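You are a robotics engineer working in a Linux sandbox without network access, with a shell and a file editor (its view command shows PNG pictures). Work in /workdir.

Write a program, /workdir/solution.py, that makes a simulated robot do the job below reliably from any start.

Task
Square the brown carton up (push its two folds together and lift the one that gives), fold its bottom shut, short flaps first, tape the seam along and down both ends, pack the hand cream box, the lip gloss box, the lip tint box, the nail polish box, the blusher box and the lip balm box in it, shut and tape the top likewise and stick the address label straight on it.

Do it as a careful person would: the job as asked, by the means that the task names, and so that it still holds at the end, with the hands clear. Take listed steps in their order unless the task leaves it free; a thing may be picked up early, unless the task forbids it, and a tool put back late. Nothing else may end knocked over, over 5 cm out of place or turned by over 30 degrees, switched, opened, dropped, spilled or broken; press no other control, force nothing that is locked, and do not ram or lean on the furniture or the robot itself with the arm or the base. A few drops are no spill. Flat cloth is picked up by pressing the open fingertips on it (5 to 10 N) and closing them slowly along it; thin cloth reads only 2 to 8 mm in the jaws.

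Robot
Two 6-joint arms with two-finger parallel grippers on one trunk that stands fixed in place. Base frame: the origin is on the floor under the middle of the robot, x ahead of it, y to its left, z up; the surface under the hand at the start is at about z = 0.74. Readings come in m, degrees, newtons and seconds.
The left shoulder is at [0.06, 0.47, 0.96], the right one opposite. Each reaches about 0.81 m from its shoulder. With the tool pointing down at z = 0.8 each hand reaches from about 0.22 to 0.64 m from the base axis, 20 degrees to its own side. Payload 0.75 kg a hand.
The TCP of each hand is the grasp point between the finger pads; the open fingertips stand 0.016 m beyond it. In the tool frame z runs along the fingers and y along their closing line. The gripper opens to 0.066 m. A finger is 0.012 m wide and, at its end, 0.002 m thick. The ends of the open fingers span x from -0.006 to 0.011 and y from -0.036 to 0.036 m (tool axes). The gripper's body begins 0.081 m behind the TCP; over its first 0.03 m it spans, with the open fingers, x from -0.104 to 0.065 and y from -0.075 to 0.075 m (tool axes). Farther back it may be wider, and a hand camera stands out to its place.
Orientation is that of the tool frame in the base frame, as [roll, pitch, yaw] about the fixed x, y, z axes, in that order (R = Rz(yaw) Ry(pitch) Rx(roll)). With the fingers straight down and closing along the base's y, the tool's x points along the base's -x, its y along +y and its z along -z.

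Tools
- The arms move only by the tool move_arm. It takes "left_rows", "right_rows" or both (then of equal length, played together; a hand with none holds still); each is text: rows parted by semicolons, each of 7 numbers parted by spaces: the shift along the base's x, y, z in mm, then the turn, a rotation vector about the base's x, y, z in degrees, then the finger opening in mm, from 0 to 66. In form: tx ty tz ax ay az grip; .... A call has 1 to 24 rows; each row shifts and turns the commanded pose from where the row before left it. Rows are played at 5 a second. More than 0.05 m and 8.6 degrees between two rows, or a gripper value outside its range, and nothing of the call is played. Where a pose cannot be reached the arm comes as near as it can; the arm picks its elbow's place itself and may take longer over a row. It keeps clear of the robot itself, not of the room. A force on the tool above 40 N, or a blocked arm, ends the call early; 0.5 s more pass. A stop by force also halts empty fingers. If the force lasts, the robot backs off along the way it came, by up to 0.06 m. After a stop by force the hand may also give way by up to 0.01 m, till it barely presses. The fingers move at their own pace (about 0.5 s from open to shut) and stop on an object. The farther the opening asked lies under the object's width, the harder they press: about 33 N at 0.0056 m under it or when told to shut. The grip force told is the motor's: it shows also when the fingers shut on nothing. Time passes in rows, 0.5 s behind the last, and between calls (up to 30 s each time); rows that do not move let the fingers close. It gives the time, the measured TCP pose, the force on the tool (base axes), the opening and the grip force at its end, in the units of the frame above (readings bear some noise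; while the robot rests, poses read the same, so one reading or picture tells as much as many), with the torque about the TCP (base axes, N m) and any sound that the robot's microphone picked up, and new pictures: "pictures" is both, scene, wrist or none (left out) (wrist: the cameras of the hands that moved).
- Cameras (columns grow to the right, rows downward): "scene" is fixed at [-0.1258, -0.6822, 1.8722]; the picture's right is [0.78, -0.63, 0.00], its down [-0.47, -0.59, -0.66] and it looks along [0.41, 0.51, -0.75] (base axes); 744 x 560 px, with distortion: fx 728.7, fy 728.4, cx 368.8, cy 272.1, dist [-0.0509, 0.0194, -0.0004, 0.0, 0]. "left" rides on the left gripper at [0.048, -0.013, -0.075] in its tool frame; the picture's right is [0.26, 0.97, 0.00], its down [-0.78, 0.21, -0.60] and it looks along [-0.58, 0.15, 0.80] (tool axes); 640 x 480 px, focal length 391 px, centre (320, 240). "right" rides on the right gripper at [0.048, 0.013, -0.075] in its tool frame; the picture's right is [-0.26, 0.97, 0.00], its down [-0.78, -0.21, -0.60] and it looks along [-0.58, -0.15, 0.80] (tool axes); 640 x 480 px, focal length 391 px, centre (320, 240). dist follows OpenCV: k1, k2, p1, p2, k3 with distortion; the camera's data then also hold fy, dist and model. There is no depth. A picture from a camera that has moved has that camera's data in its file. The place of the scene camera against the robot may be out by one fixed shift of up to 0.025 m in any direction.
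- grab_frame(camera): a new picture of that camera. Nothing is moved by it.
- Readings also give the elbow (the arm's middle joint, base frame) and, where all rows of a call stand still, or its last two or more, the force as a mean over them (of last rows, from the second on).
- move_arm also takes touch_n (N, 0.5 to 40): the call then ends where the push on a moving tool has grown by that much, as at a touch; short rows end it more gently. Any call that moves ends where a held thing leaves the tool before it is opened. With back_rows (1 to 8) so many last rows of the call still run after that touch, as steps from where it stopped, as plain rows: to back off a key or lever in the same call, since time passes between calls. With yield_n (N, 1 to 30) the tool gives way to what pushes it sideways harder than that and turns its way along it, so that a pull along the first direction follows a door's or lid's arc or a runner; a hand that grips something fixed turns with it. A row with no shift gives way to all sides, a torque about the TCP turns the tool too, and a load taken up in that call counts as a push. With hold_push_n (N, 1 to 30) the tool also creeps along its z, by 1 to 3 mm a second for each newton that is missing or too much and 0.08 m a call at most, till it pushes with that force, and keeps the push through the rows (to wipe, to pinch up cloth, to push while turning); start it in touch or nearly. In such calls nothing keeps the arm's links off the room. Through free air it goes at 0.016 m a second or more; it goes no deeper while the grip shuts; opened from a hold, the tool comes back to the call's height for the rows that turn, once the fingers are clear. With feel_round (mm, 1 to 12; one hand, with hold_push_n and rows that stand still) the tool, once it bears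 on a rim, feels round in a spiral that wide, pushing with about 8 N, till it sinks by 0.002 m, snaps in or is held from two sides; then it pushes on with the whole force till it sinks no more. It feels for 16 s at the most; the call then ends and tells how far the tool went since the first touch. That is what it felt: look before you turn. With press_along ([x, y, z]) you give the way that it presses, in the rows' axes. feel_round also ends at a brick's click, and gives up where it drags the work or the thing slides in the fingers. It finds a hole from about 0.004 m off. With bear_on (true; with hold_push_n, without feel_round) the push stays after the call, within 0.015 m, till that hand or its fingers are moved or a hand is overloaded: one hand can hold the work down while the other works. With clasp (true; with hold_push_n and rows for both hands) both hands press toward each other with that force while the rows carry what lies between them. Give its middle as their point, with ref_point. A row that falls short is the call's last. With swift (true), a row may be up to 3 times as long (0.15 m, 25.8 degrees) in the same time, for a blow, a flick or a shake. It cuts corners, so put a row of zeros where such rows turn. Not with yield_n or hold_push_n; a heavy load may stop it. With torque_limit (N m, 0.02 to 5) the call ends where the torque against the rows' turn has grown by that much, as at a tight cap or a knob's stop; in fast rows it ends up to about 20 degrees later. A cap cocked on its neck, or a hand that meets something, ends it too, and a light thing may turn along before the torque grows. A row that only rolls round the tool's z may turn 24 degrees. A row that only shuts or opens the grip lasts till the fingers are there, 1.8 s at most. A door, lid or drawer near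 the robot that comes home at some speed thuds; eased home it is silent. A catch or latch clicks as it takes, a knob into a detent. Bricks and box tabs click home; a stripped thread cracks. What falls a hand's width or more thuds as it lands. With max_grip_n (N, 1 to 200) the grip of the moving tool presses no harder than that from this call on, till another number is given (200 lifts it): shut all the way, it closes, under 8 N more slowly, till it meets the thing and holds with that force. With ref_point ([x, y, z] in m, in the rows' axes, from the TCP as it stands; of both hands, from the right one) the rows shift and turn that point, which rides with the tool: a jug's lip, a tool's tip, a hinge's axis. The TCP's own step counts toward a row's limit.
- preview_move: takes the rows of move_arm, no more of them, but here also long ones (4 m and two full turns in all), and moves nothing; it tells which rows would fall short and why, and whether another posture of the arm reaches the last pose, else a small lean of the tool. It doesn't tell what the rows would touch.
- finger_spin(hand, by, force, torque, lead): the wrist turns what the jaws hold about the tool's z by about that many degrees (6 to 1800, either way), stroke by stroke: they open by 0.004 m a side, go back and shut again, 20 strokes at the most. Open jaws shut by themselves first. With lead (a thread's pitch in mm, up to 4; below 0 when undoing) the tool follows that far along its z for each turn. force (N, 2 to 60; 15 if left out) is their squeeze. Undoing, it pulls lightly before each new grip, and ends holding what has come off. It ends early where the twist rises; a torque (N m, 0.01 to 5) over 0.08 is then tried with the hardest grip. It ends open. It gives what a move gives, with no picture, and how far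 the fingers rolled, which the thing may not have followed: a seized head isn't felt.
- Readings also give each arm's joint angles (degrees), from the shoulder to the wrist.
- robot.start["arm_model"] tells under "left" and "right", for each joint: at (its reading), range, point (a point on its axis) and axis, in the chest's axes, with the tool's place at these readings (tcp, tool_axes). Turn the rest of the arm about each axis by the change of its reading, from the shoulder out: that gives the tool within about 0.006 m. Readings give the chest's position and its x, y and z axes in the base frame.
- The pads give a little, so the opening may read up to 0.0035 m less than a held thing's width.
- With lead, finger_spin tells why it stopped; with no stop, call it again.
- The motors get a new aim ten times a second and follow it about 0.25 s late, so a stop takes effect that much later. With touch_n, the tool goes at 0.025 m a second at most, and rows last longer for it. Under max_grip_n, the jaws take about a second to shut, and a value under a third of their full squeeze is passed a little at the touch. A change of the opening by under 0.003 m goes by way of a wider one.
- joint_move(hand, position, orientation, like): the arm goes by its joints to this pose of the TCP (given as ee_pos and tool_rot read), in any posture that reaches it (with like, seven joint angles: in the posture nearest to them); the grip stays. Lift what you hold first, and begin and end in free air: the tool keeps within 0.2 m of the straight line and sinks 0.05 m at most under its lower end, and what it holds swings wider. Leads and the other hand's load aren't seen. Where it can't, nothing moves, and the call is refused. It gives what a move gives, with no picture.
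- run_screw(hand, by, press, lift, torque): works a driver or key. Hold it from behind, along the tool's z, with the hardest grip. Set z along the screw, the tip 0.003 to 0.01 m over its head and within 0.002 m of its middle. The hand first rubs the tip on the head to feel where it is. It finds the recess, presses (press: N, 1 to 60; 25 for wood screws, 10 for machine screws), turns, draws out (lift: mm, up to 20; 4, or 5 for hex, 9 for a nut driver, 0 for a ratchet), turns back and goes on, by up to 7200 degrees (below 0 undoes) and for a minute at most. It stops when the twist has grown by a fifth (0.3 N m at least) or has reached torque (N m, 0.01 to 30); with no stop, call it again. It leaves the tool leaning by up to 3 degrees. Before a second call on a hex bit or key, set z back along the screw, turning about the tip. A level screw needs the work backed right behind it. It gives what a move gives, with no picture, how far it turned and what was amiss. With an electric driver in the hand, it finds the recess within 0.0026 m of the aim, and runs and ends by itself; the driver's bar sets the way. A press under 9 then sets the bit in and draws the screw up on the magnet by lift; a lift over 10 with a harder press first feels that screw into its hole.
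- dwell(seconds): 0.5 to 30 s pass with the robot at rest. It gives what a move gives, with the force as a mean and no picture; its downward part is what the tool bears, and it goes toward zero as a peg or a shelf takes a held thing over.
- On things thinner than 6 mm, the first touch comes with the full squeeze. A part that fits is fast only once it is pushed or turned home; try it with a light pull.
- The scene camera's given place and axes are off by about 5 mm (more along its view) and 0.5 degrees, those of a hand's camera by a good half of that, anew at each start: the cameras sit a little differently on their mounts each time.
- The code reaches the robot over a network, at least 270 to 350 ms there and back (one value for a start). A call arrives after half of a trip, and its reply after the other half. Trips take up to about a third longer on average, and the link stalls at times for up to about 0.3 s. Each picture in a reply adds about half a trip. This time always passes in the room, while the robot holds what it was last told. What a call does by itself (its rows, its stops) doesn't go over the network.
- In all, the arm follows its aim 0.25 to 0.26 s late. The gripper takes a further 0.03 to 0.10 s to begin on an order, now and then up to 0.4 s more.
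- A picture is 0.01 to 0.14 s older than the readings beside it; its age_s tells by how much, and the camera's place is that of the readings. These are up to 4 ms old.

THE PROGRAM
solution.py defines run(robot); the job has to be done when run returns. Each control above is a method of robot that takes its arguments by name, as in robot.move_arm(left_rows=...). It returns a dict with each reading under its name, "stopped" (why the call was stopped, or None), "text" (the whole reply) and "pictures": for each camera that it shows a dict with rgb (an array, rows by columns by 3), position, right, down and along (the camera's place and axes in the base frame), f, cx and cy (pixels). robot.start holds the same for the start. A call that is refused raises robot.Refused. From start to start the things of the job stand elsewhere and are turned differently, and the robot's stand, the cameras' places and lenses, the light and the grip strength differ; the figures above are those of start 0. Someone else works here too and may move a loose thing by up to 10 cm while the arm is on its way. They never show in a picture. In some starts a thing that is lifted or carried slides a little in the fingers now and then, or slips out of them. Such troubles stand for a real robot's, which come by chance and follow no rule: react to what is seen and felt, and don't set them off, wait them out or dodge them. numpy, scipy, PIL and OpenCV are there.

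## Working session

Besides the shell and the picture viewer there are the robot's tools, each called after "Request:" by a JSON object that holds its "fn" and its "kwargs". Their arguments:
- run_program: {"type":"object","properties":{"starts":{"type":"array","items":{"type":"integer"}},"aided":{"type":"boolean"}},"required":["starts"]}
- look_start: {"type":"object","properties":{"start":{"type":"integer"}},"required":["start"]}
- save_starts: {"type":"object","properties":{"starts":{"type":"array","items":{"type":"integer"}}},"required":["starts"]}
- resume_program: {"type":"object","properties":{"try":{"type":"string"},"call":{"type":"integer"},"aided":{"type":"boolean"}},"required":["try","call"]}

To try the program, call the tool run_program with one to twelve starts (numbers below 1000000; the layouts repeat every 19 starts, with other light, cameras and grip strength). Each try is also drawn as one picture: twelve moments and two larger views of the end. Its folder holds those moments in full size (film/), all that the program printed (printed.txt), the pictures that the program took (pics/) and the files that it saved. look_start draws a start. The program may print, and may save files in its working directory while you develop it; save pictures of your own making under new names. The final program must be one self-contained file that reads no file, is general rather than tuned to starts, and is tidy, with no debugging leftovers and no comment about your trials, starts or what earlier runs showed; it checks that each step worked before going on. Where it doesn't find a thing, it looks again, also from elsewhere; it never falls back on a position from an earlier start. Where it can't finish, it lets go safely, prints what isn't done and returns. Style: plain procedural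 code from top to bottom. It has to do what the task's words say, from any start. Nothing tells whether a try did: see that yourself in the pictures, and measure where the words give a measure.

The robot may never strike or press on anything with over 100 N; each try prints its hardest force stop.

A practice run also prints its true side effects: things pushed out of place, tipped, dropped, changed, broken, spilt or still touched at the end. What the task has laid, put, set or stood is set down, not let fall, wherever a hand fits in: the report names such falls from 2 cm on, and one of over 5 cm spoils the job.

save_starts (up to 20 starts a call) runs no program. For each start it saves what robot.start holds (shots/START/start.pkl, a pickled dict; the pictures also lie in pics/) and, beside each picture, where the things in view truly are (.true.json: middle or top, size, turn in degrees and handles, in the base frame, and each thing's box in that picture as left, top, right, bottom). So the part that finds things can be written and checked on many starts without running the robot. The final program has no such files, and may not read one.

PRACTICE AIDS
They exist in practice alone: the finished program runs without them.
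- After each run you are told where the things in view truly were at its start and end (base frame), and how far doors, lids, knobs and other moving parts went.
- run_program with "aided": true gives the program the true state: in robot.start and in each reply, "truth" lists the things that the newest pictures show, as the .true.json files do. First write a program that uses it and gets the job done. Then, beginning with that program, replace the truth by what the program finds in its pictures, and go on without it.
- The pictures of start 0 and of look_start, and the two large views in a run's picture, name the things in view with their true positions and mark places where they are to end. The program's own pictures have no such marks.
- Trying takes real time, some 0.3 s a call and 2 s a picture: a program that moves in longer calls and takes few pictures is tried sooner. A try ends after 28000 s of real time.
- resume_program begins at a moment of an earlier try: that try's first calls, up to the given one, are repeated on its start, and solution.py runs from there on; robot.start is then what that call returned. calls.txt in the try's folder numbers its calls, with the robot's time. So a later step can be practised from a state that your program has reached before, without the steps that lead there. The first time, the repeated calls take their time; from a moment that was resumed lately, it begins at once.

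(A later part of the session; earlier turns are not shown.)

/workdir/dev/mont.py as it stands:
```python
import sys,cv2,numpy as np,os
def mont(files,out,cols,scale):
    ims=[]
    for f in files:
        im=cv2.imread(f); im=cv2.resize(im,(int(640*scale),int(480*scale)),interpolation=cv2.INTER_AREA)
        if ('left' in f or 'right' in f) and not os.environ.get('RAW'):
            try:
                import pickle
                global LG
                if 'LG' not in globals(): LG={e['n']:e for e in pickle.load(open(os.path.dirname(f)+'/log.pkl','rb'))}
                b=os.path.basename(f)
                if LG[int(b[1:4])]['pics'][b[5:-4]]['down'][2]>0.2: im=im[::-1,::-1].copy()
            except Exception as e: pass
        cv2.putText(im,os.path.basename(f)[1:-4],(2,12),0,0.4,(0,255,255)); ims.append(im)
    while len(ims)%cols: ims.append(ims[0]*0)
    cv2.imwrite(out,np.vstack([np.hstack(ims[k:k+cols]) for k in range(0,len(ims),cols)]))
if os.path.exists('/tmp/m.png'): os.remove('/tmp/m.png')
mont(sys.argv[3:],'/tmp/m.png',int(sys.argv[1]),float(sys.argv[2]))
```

View /workdir/runs/061_start95/film.png

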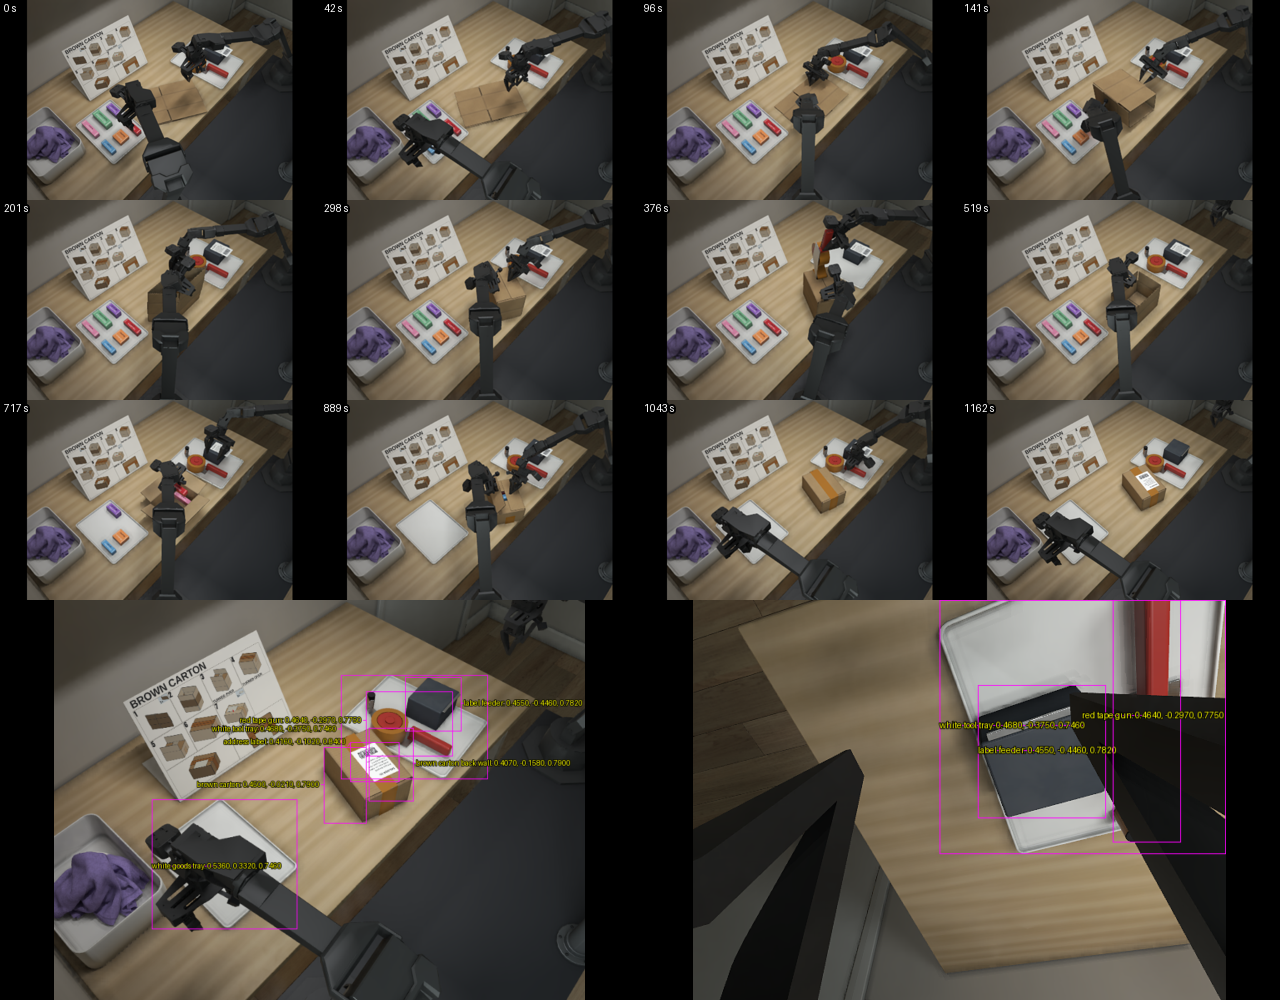

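View /workdir/runs/061_start102/film.png

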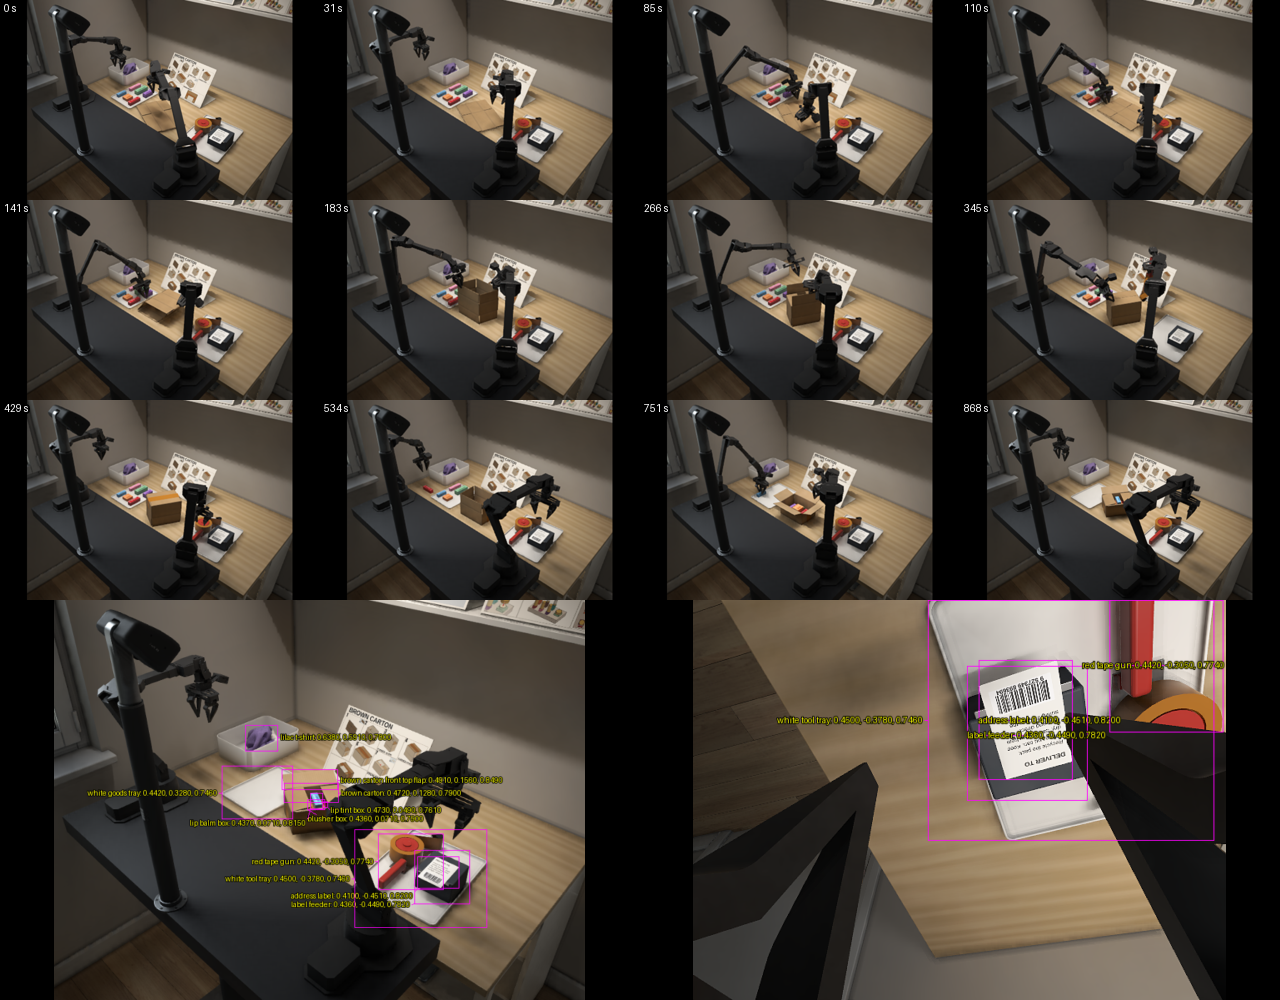

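View /workdir/runs/061_start109/film.png

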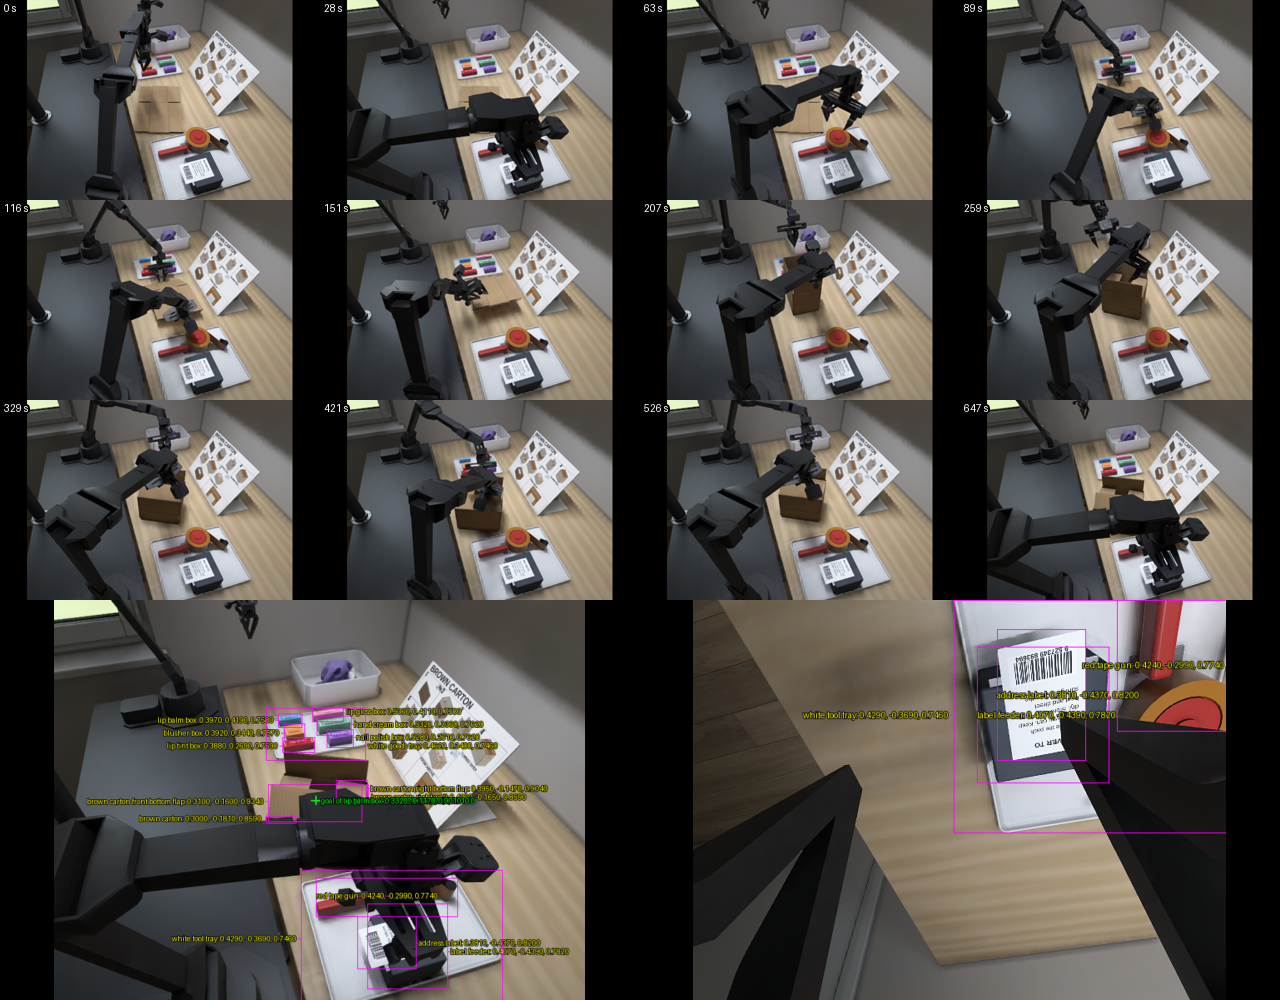

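```bash
cd /workdir/dev; cat j_pack.py; grep -n "def best_of" -A22 c_plan.py; grep -n "def bench" -A8 *.py | head -30; cat allmock.sh mk.sh; ls ../runs/061_start102/pics | tr '\n' ' '; echo; ls ../runs/061_start109/pics | tr '\n' ' '; echo;  ls ../runs/061_start95/pics | tr '\n' ' '
```

```text
# ---------------------------------------------------------------- packing

# Size (width, length, height), place along the carton, height of what it lies on, lean of the hand there.
# The stack stands in the middle, between the inner flaps, where the upper ones can be pushed down past it.
GOODS = {"hand cream box": (vec(0.038, 0.110, 0.034), 0.002, -0.003, 5),
         "lip gloss box": (vec(0.026, 0.110, 0.026), -0.077, 0.0, 22),
         "lip tint box": (vec(0.028, 0.100, 0.028), -0.042, 0.0, 10),
         "nail polish box": (vec(0.034, 0.078, 0.034), 0.050, 0.0, 10),
         "blusher box": (vec(0.054, 0.060, 0.024), 0.0, 0.030, 3),
         "lip balm box": (vec(0.026, 0.078, 0.026), 0.0, 0.054, 3)}
FLOOR = TABLE + 0.0065


def place_in_carton(name):
    """Where a box is let go in the carton: its middle, the heading of its length, and its slant."""
    size, along, under, lean = GOODS[name]
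    seam, side = long_axis(S["box"]), -1 if along < 0.01 else 1
    edge = S["box"]["at"] * (1, 1, 0) + seam * (along - side * size[0] / 2) + EZ * (FLOOR + under + 0.005)
    slant = turn(np.cross(seam, EZ) * side * rad(lean))
    return edge + slant @ (seam * side * size[0] / 2 + EZ * size[2] / 2), bearing(seam) - np.pi / 2, slant


def carrying_ways(name, place, tilt, flip):
    """The left hand's way down to a box and up again, and the one down to its new place."""
    (at, yaw), (middle, new_yaw, slant) = S["goods"][name], place
    down = -EZ * np.cos(tilt) + heading(yaw) * np.sin(tilt)
    grasp = tip_pose(at + EZ * (GOODS[name][0][2] / 2 - 0.013), tool(down, x=-flip * heading(yaw)))
    R = slant @ rot_z(new_yaw - yaw)
    put = middle + R @ (grasp[0] - at), R @ grasp[1]
    over = shifted(put, 0.06 * slant[:, 2])
    top = over[0] + (0.93 - over[0][2]) * EZ + 0.02 * EY, turn(-0.2 * EX) @ over[1]
    return [shifted(grasp, -0.07 * down), grasp, shifted(grasp, 0.07 * EZ)], [top, over, put]


def best_attitude(name, place):
    """The hand's attitude that leaves the most room for taking a box to a place, and that room."""
    rooms = {(rad(tilt), flip): min(0.006, *(merit({"left": way})
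                                             for way in carrying_ways(name, place, rad(tilt), flip)))
             for tilt in (0, 7, 14, 21, 28) for flip in (1, -1)}
    return max(rooms.items(), key=lambda item: item[1])


def pick_up(name, place):
    """Lift a box. Returns the way to its new place, or None if the box was not where it had been."""
    size, (attitude, _) = GOODS[name][0], best_attitude(name, place)
    enter({"left": carrying_ways(name, place, *attitude)[0]}, {"left": 0.066}, pictures="wrist")
    if not check_good(snap("left"), name):
        return None
    pick, put = carrying_ways(name, place, *attitude)
    move({"left": [shifted(pick[1], 0.03 * EZ), pick[1]]}, 0.06, {"left": min(0.066, size[0] + 0.022)}, rest=1)
    set_grip("left", 0)
    if not holds("left", size[0]):
        let_go("left", min(0.066, size[0] + 0.022))
        return None
    del S["things"][name]
    S["source"]["left"] = pick
    move({"left": pick[2:]}, 0.08)
    S["held"]["left"] = np.array([[x, 0, 0.018, 0.024] for x in (-0.035, 0, 0.035)])
    return put


def bring(name, put):
    """Take the held box to the start of its way down. False if it was lost."""
    if holds("left", GOODS[name][0][0]):
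        enter({"left": put})
    if holds("left", GOODS[name][0][0]):
        return True
    let_go("left")
    return False


def set_down(name, put):
    """Lower the held box to its place and let it go; where it comes down on a neighbour, try beside it."""
    size, along = GOODS[name][:2]
    move({"left": put[1:2]}, 0.08)
    for shift in (0, 0.007, -0.007):
        pose = shifted(put[2], shift * np.sign(along) * long_axis(S["box"]))
        move({"left": [shifted(pose, 0.04 * EZ)] * (shift != 0) + [pose]}, 0.04, rest=1)
        if lag("left")[2] < 0.011:
            break
    else:
        move({"left": [shifted(put[2], lag("left")[2] * EZ)]}, 0.04, rest=1)
    set_grip("left", min(0.066, size[0] + 0.008))
    S["held"]["left"] = np.zeros((0, 4))
    del S["source"]["left"]
    move({"left": put[1::-1]}, 0.08)


def watch_carton():
    """Post the right hand where its camera sees the carton, clear of the left hand's ways."""
    at = S["box"]["at"]
    look({"right": (at + vec(-0.06, -0.29, 0.27), at + 0.04 * EZ)})


def follow_carton(put):
    """The way down, after making sure of the carton's place by the right hand's camera."""
    before = S["box"]
    score, box = fit_box([snap("right")], before, 0.021, (-4, 0, 4), (0,), ())
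    if score > 0.33:
        S["box"] = box if norm(box["at"] - before["at"]) > 0.004 else before
        return [carried(pose, before, S["box"]) for pose in put]
    park("left")
    see_box()
    watch_carton()
    put = [carried(pose, before, S["box"]) for pose in put]
    enter({"left": put})
    return put


def pack(name):
    for _ in range(5):
        put = pick_up(name, place_in_carton(name))
        if put is not None:
            if bring(name, put):
                return set_down(name, follow_carton(put))
            if lies_in_carton(name):
                return
        see_goods([name])
    raise Unfinished("the %s cannot be picked up" % name)


def covered(name, place):
    """Whether the spread flaps of a carton at a place would keep the hand from a box."""
    box = S["box"]
    S["box"] = dict(placed(box, place, rad(90)), flaps=rad([90] * 4 + [-72] * 4))
    _, room = best_attitude(name, place_in_carton(name))
    S["box"] = box
    return room < -0.005


def bare_table(shot, patches):
    """Which patches of points on the table's level a picture shows to be table all over.

    Its colour is taken to be that of most of the points that lie well ahead of the robot."""
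    points = np.concatenate([patches, np.full((*patches.shape[:2], 1), TABLE)], 2)
    pixels = project(shot["camera"], points)
    seen = sample(S["fingers"][shot["name"]], pixels, 1.0) == 0
    ahead = seen & (points[..., 0] > 0.32)
    if not ahead.any():
        return np.zeros(len(patches), bool)
    light, warm = (values - np.median(values[ahead]) for values in (sample(shot[k], pixels) for k in ("light", "warm")))
    return (seen & (abs(light) < 0.4) & (abs(warm) < 0.15)).all(1)


def free_places(size):
    """Places beside the goods tray where a box has bare table all round it, the handiest first."""
    places = [vec(x, y, TABLE) for x in np.arange(0.25, 0.40, 0.02) for y in np.arange(0.28, 0.62, 0.02)]
    places = [p for p in places if room_for(rim(p, 0, size[:2] / 2)) > 0.03]
    places.sort(key=lambda p: norm((p[:2] - (0.36, 0.3)) * (2, 1)))
    patches = np.array([np.vstack([rim(p, 0, size[:2] / 2 + edge) for edge in (0, 0.01, 0.02)]) for p in places])
    for y in (0.32, 0.46, 0.56)[:3 * bool(places)]:
        bare = bare_table(view_down("left", vec(0.35, y, TABLE))[0], patches)
        if bare.any():
            return [p for p, good in zip(places, bare) if good][:12]
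    return []


def lay_aside(name):
    """Move a box to a free place on the table, from which it can be taken with the hand upright."""
    size = GOODS[name][0]
    places = [(p + EZ * (size[2] / 2 + 0.002), -np.pi / 2, np.eye(3)) for p in free_places(size)]
    for _ in range(3 if places else 0):
        place = max(places, key=lambda p: best_attitude(name, p)[1])
        put = pick_up(name, place)
        if put is not None and bring(name, put):
            set_down(name, put)
            return note_good(name, vec(*place[0][:2], 0))
        see_goods([name])


def off_place(place, limit):
    """Whether the standing carton is askew, or too far from a place."""
    at = S["box"]["at"]
    return abs(long_axis(S["box"])[0]) > 8 * limit or norm((at - place)[:2]) > limit or at[1] < -0.008 - limit


def open_wide(place):
    """Bring the carton to a place and spread its top flaps. If it has moved off meanwhile, fetch it back."""
    short, long = upper_flaps(S["box"])
    for attempt in range(3):
        limit = 0.04 if attempt else 0.025
        if off_place(place, limit) and S["box"]["flaps"][short].min() < rad(-35):
            raise_short_flaps()
            see_box(short)
        for _ in range(2):
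            if off_place(place, limit):
                shove(place, rad(90))
                see_box(short + long)
        pairs = [pair for pair in (short, long) if S["box"]["flaps"][pair].max() > rad(-45)]
        if not pairs:
            return
        for pair in pairs:
            spread_pair(pair)
        see_box(short + long, (-3, 0, 3))


def pack_all():
    """Spread the top flaps, and put the six boxes in. One that the flaps would cover is laid aside first."""
    place = bench(-0.025)
    hidden = [name for name in GOODS if covered(name, place)]
    for name in hidden:
        park("right")
        lay_aside(name)
    if hidden:
        see_box()
    open_wide(place)
    watch_carton()
    for name in GOODS:
        pack(name)
    see_box(range(4, 8))
85:def best_of(candidates, enough=0.02, **options):
86-    """Of several sets of paths, the first with enough room, or else the one with the most."""
87-    best = (0.0, None)
88-    for paths in candidates:
89-        best = max(best, (merit(paths, **options), paths), key=lambda item: item[0])
90-        if best[0] >= enough:
91-            break
92-    if best[1] is None:
93-        raise Unfinished("the hands have no room for their next move")
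94-    return best[1]
95-
96-
97-def way_to(hand, goal, beside, opening, apart, margin=0.02):
98-    """Postures to go through to reach a goal, clear of the things and of the other arm's balls."""
99-    boxes, start = surroundings(), S["q"][hand]
100-
101-    def gap(q):
102-        balls = balls_of(hand, q, opening)
103-        return min(gap_to_boxes(balls, boxes), gap_between(balls, beside) - apart)
104-
105-    def length(a, b):
106-        return np.abs((b - a) * (0.6, 0.5, 0.4, 0.2, 0.22, 0.13)).sum()
107-
final_v1.py:1606:def bench(rightmost=-0.04):
final_v1.py-1607-    """The place between the trays where the carton stands to be folded and packed."""
final_v1.py-1608-    places = [vec(0.385, y, TABLE) for y in np.arange(rightmost, 0.08, 0.005)]
final_v1.py-1609-    return max(places, key=lambda p: min(room_for(rim(p, np.pi / 2, OUTER[[0, 2]])), 0.075)
final_v1.py-1610-               + min(room_for(rim(p, np.pi / 2, OUTER[[0, 2]])), 0.02) - 0.7 * abs(p[1] - 0.025))
final_v1.py-1611-
final_v1.py-1612-
final_v1.py-1613-def open_flat_carton():
final_v1.py-1614-    """Raise the walls until the carton lies there as a leaning tube."""
--
h_square.py:195:def bench(rightmost=-0.04):
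h_square.py-196-    """The place between the trays where the carton stands to be folded and packed."""
h_square.py-197-    places = [vec(0.385, y, TABLE) for y in np.arange(rightmost, 0.08, 0.005)]
h_square.py-198-    return max(places, key=lambda p: min(room_for(rim(p, np.pi / 2, OUTER[[0, 2]])), 0.075)
h_square.py-199-               + min(room_for(rim(p, np.pi / 2, OUTER[[0, 2]])), 0.02) - 0.7 * abs(p[1] - 0.025))
h_square.py-200-
h_square.py-201-
h_square.py-202-def open_flat_carton():
h_square.py-203-    """Raise the walls until the carton lies there as a leaning tube."""
#!/bin/bash
cd /workdir/dev
one(){ MD=/tmp/mock$1 timeout 200 python3 mock.py $1 > /tmp/mock_$1.txt 2>&1; }
export -f one
echo ${@:-$(seq 0 18)} | tr ' ' '\n' | xargs -P 2 -I{} bash -c 'one {}'
for k in ${@:-$(seq 0 18)}; do echo "$k: $(grep -v 'raise_fold\|^cand\|  why' /tmp/mock_$k.txt | sed 's/Not done: \([^;]*\).*/[\1]/; s/taping place/TP/; s/now -1.000//; s/drag to.*//; s/0.74 *\]/]/; s/CKPT end//' | uniq | tr -s ' \n' ' ' | cut -c1-420)"; done
#!/bin/bash
cd /workdir/dev; cat [a-m]_*.py y_dev.py $1 > ../solution.py; python3 -c "import ast;ast.parse(open('/workdir/solution.py').read())"
000_left.json 000_left.png 000_right.json 000_right.png 000_scene.json 000_scene.png 003_left.json 003_left.png 005_left.json 005_left.png 006_left.json 006_left.png 008_left.json 008_left.png 009_left.json 009_left.png 012_right.json 012_right.png 014_right.json 014_right.png 015_right.json 015_right.png 017_right.json 017_right.png 018_right.json 018_right.png 021_right.json 021_right.png 023_right.json 023_right.png 026_left.json 026_left.png 027_left.json 027_left.png 036_left.json 036_left.png 036_right.json 036_right.png 066_left.json 066_left.png 066_right.json 066_right.png 079_left.json 079_left.png 079_right.json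 079_right.png 097_left.json 097_left.png 097_right.json 097_right.png 113_left.json 113_left.png 113_right.json 113_right.png 123_left.json 123_left.png 123_right.json 123_right.png 136_left.json 136_left.png 136_right.json 136_right.png 138_right.json 138_right.png 141_right.json 141_right.png 150_left.json 150_left.png 193_left.json 193_left.png 193_right.json 193_right.png 194_left.json 194_left.png 195_right.json 195_right.png 205_left.json 205_left.png 205_right.json 205_right.png 215_left.json 215_left.png 215_right.json 215_right.png 226_left.json 226_left.png 226_right.json 226_right.png 229_left.json 229_left.png 230_left.json 230_left.png 231_left.json 231_left.png 241_left.json 241_left.png 241_right.json 241_right.png 266_left.json 266_left.png 266_right.json 266_right.png 267_right.json 267_right.png 268_left.json 268_left.png 273_right.json 273_right.png 279_left.json 279_left.png 284_right.json 284_right.png 289_left.json 289_left.png 295_right.json 295_right.png 300_left.json 300_left.png 305_right.json 305_right.png 312_left.json 312_left.png 317_right.json 317_right.png 322_left.json 322_left.png 328_right.json 328_right.png 333_left.json 333_left.png 333_right.json 333_right.png 349_left.json 349_left.png 349_right.json 349_right.png 358_left.json 358_left.png 358_right.json 358_right.png 367_left.json 367_left.png 367_right.json 367_right.png 368_left.json 368_left.png 368_right.json 368_right.png 369_left.json 369_left.png 369_right.json 369_right.png 
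000_left.json 000_left.png 000_right.json 000_right.png 000_scene.json 000_scene.png 003_left.json 003_left.png 005_left.json 005_left.png 007_left.json 007_left.png 008_left.json 008_left.png 010_left.json 010_left.png 013_right.json 013_right.png 014_right.json 014_right.png 016_right.json 016_right.png 017_right.json 017_right.png 019_right.json 019_right.png 022_right.json 022_right.png 024_right.json 024_right.png 027_left.json 027_left.png 028_left.json 028_left.png 037_left.json 037_left.png 037_right.json 037_right.png 067_left.json 067_left.png 067_right.json 067_right.png 080_left.json 080_left.png 080_right.json 080_right.png 098_left.json 098_left.png 098_right.json 098_right.png 114_left.json 114_left.png 114_right.json 114_right.png 125_left.json 125_left.png 125_right.json 125_right.png 139_left.json 139_left.png 139_right.json 139_right.png 140_left.json 140_left.png 140_right.json 140_right.png 148_left.json 148_left.png 148_right.json 148_right.png 161_left.json 161_left.png 161_right.json 161_right.png 162_left.json 162_left.png 162_right.json 162_right.png 171_left.json 171_left.png 171_right.json 171_right.png 184_left.json 184_left.png 184_right.json 184_right.png 185_left.json 185_left.png 185_right.json 185_right.png 194_left.json 194_left.png 194_right.json 194_right.png 206_left.json 206_left.png 206_right.json 206_right.png 207_left.json 207_left.png 207_right.json 207_right.png 209_left.json 209_left.png 209_right.json 209_right.png 217_left.json 217_left.png 217_right.json 217_right.png 229_left.json 229_left.png 229_right.json 229_right.png 231_left.json 231_left.png 231_right.json 231_right.png 239_left.json 239_left.png 239_right.json 239_right.png 252_left.json 252_left.png 252_right.json 252_right.png 253_left.json 253_left.png 253_right.json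 253_right.png 
000_left.json 000_left.png 000_right.json 000_right.png 000_scene.json 000_scene.png 003_left.json 003_left.png 005_left.json 005_left.png 007_left.json 007_left.png 008_left.json 008_left.png 010_left.json 010_left.png 013_right.json 013_right.png 014_right.json 014_right.png 016_right.json 016_right.png 017_right.json 017_right.png 019_right.json 019_right.png 022_right.json 022_right.png 024_right.json 024_right.png 027_left.json 027_left.png 028_left.json 028_left.png 030_left.json 030_left.png 038_left.json 038_left.png 038_right.json 038_right.png 068_left.json 068_left.png 068_right.json 068_right.png 081_left.json 081_left.png 081_right.json 081_right.png 099_left.json 099_left.png 099_right.json 099_right.png 115_left.json 115_left.png 115_right.json 115_right.png 125_left.json 125_left.png 125_right.json 125_right.png 138_left.json 138_left.png 138_right.json 138_right.png 140_right.json 140_right.png 143_right.json 143_right.png 152_left.json 152_left.png 201_left.json 201_left.png 201_right.json 201_right.png 202_left.json 202_left.png 203_right.json 203_right.png 213_left.json 213_left.png 213_right.json 213_right.png 224_left.json 224_left.png 224_right.json 224_right.png 235_left.json 235_left.png 235_right.json 235_right.png 237_left.json 237_left.png 238_left.json 238_left.png 248_left.json 248_left.png 248_right.json 248_right.png 274_left.json 274_left.png 274_right.json 274_right.png 275_right.json 275_right.png 277_left.json 277_left.png 282_right.json 282_right.png 287_left.json 287_left.png 294_right.json 294_right.png 300_left.json 300_left.png 306_right.json 306_right.png 312_left.json 312_left.png 317_right.json 317_right.png 324_left.json 324_left.png 329_right.json 329_right.png 334_left.json 334_left.png 339_right.json 339_right.png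 345_left.json 345_left.png 345_right.json 345_right.png 361_left.json 361_left.png 361_right.json 361_right.png 371_left.json 371_left.png 371_right.json 371_right.png 389_left.json 389_left.png 389_right.json 389_right.png 391_right.json 391_right.png 393_right.json 393_right.png 402_left.json 402_left.png 443_left.json 443_left.png 443_right.json 443_right.png 444_left.json 444_left.png 444_right.json 444_right.png 445_left.json 445_left.png 446_right.json 446_right.png 448_right.json 448_right.png 461_left.json 461_left.png 
```

```bash
cd /workdir/dev; P=../runs/061_start102/pics; python3 mont.py 4 0.5 $P/333_left.png $P/333_right.png $P/349_left.png $P/349_right.png $P/358_left.png $P/358_right.png $P/367_left.png $P/367_right.png $P/368_left.png $P/368_right.png $P/369_left.png $P/369_right.png; cp /tmp/m.png /tmp/m102.png; P=../runs/061_start109/pics; python3 mont.py 4 0.5 $P/114_left.png $P/114_right.png $P/125_left.png $P/125_right.png $P/139_left.png $P/139_right.png $P/148_left.png $P/148_right.png $P/161_left.png $P/161_right.png $P/171_left.png $P/171_right.png $P/184_left.png $P/184_right.png $P/252_left.png $P/252_right.png; cp /tmp/m.png /tmp/m109.png; P=../runs/061_start95/pics; python3 mont.py 4 0.5 $P/389_left.png $P/389_right.png $P/402_left.png $P/443_left.png $P/443_right.png $P/444_left.png $P/444_right.png $P/445_left.png $P/446_right.png $P/448_right.png $P/461_left.png; cp /tmp/m.png /tmp/m95.png; cat f_see.py; sed -n '440,480p' ../runs/061_start95/calls.txt | cut -c1-200
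```

```text
# ---------------------------------------------------------------- looking at the carton

def both_views(target, height=0.27):
    """Pictures of a place by the hands that are empty, each from its own side."""
    return look({h: (target + vec(-0.08, 0.17 * SIDE[h], height), target) for h in HANDS if h not in S["source"]})


def see_flat():
    """Measure the flat carton's place anew."""
    shots = both_views(flat_middle(S["flat"]))
    place, _ = max((search_flat(s, camera(s), S["flat"], 0.16) for s in shots), key=lambda found: found[1])
    for reach in (10, 6, 3):
        matches = [flat_matches(s, camera(s), flat_carton(*place), reach) for s in shots]
        place = least_squares(lambda x: np.concatenate([misfit(camera(s), flat_carton(*x), m) * 3 / reach
                                                        for s, m in zip(shots, matches)]), place, np.ones(3), steps=2)
    S["flat"] = place


def posed(box, x):
    """The carton at (x, y), turned about the vertical and sheared."""
    z = box["at"][2] + (np.sin(x[3]) - np.sin(box["shear"])) * SHORT / 2 * box["R"][2, 2]
    return dict(box, at=vec(x[0], x[1], z), R=rot_z(x[2]) @ box["R"], shear=x[3])


def fit_flaps(shots, box, flaps):
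    """The carton with some of its flaps at the angles that the pictures show."""
    for flap in flaps:
        def score(angle):
            trial = box_boards(dict(box, flaps=np.where(np.arange(8) == flap, angle, box["flaps"])))
            points, along, _ = box_shape(tuple(part[4 + flap:5 + flap] for part in trial), 0.006)
            return edge_score(shots, (points, along, trial), 2)[0] - 0.04 * abs(angle - box["flaps"][flap])

        box = dict(box, flaps=np.where(np.arange(8) == flap, max(rad(np.arange(-90, 103, 3)), key=score), box["flaps"]))
    return box


def fit_box(shots, box, reach, turns, shears, flaps):
    """The carton's pose in some pictures, searched for round a guess, and how well it fits."""
    def model(x):
        return box_shape(box_boards(posed(box, x)))

    steps = (0.001, 0.001, 0.01, 0.01 * (len(shears) > 1))
    starts = [vec(*box["at"][:2], a, shear) for a in rad(turns) for shear in box["shear"] + rad(shears) if shear > 0]
    _, x = best_fit(shots, model, scan(shots, model, starts, grid(reach, 0.007), 5), steps)
    box = fit_flaps(shots, posed(box, x), flaps)
    score, x = refine(shots, model, vec(*x[:2], 0, x[3]), steps)
    return score, posed(box, x)


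def see_box(flaps=(), shears=(0,), others=()):
    """Measure the carton's pose anew, and the angles of some flaps. It may have come to other poses than expected."""
    guesses, target = [S["box"], *others], S["box"]["at"]
    for least, height in ((0.34, 0.29), (0.3, 0.33), (0.24, 0.26)):
        shots = both_views(target, height)
        fits = [fit_box(shots, S["box"], 0.035, np.arange(-12, 13, 4), shears, flaps)]
        if fits[0][0] < 0.45:
            fits += [fit_box(shots, box, 0.14, np.arange(-45, 46, 5), shears, flaps) for box in guesses]
        score, box = max(fits, key=lambda fit: fit[0] + 0.05 * (norm(fit[1]["at"] - S["box"]["at"]) < 0.04))
        centred = norm(box["at"] - target) < 0.07
        if score > least:
            S["box"], target = box, box["at"]
            if centred:
                return
    raise Unfinished("the carton is not to be seen")
```

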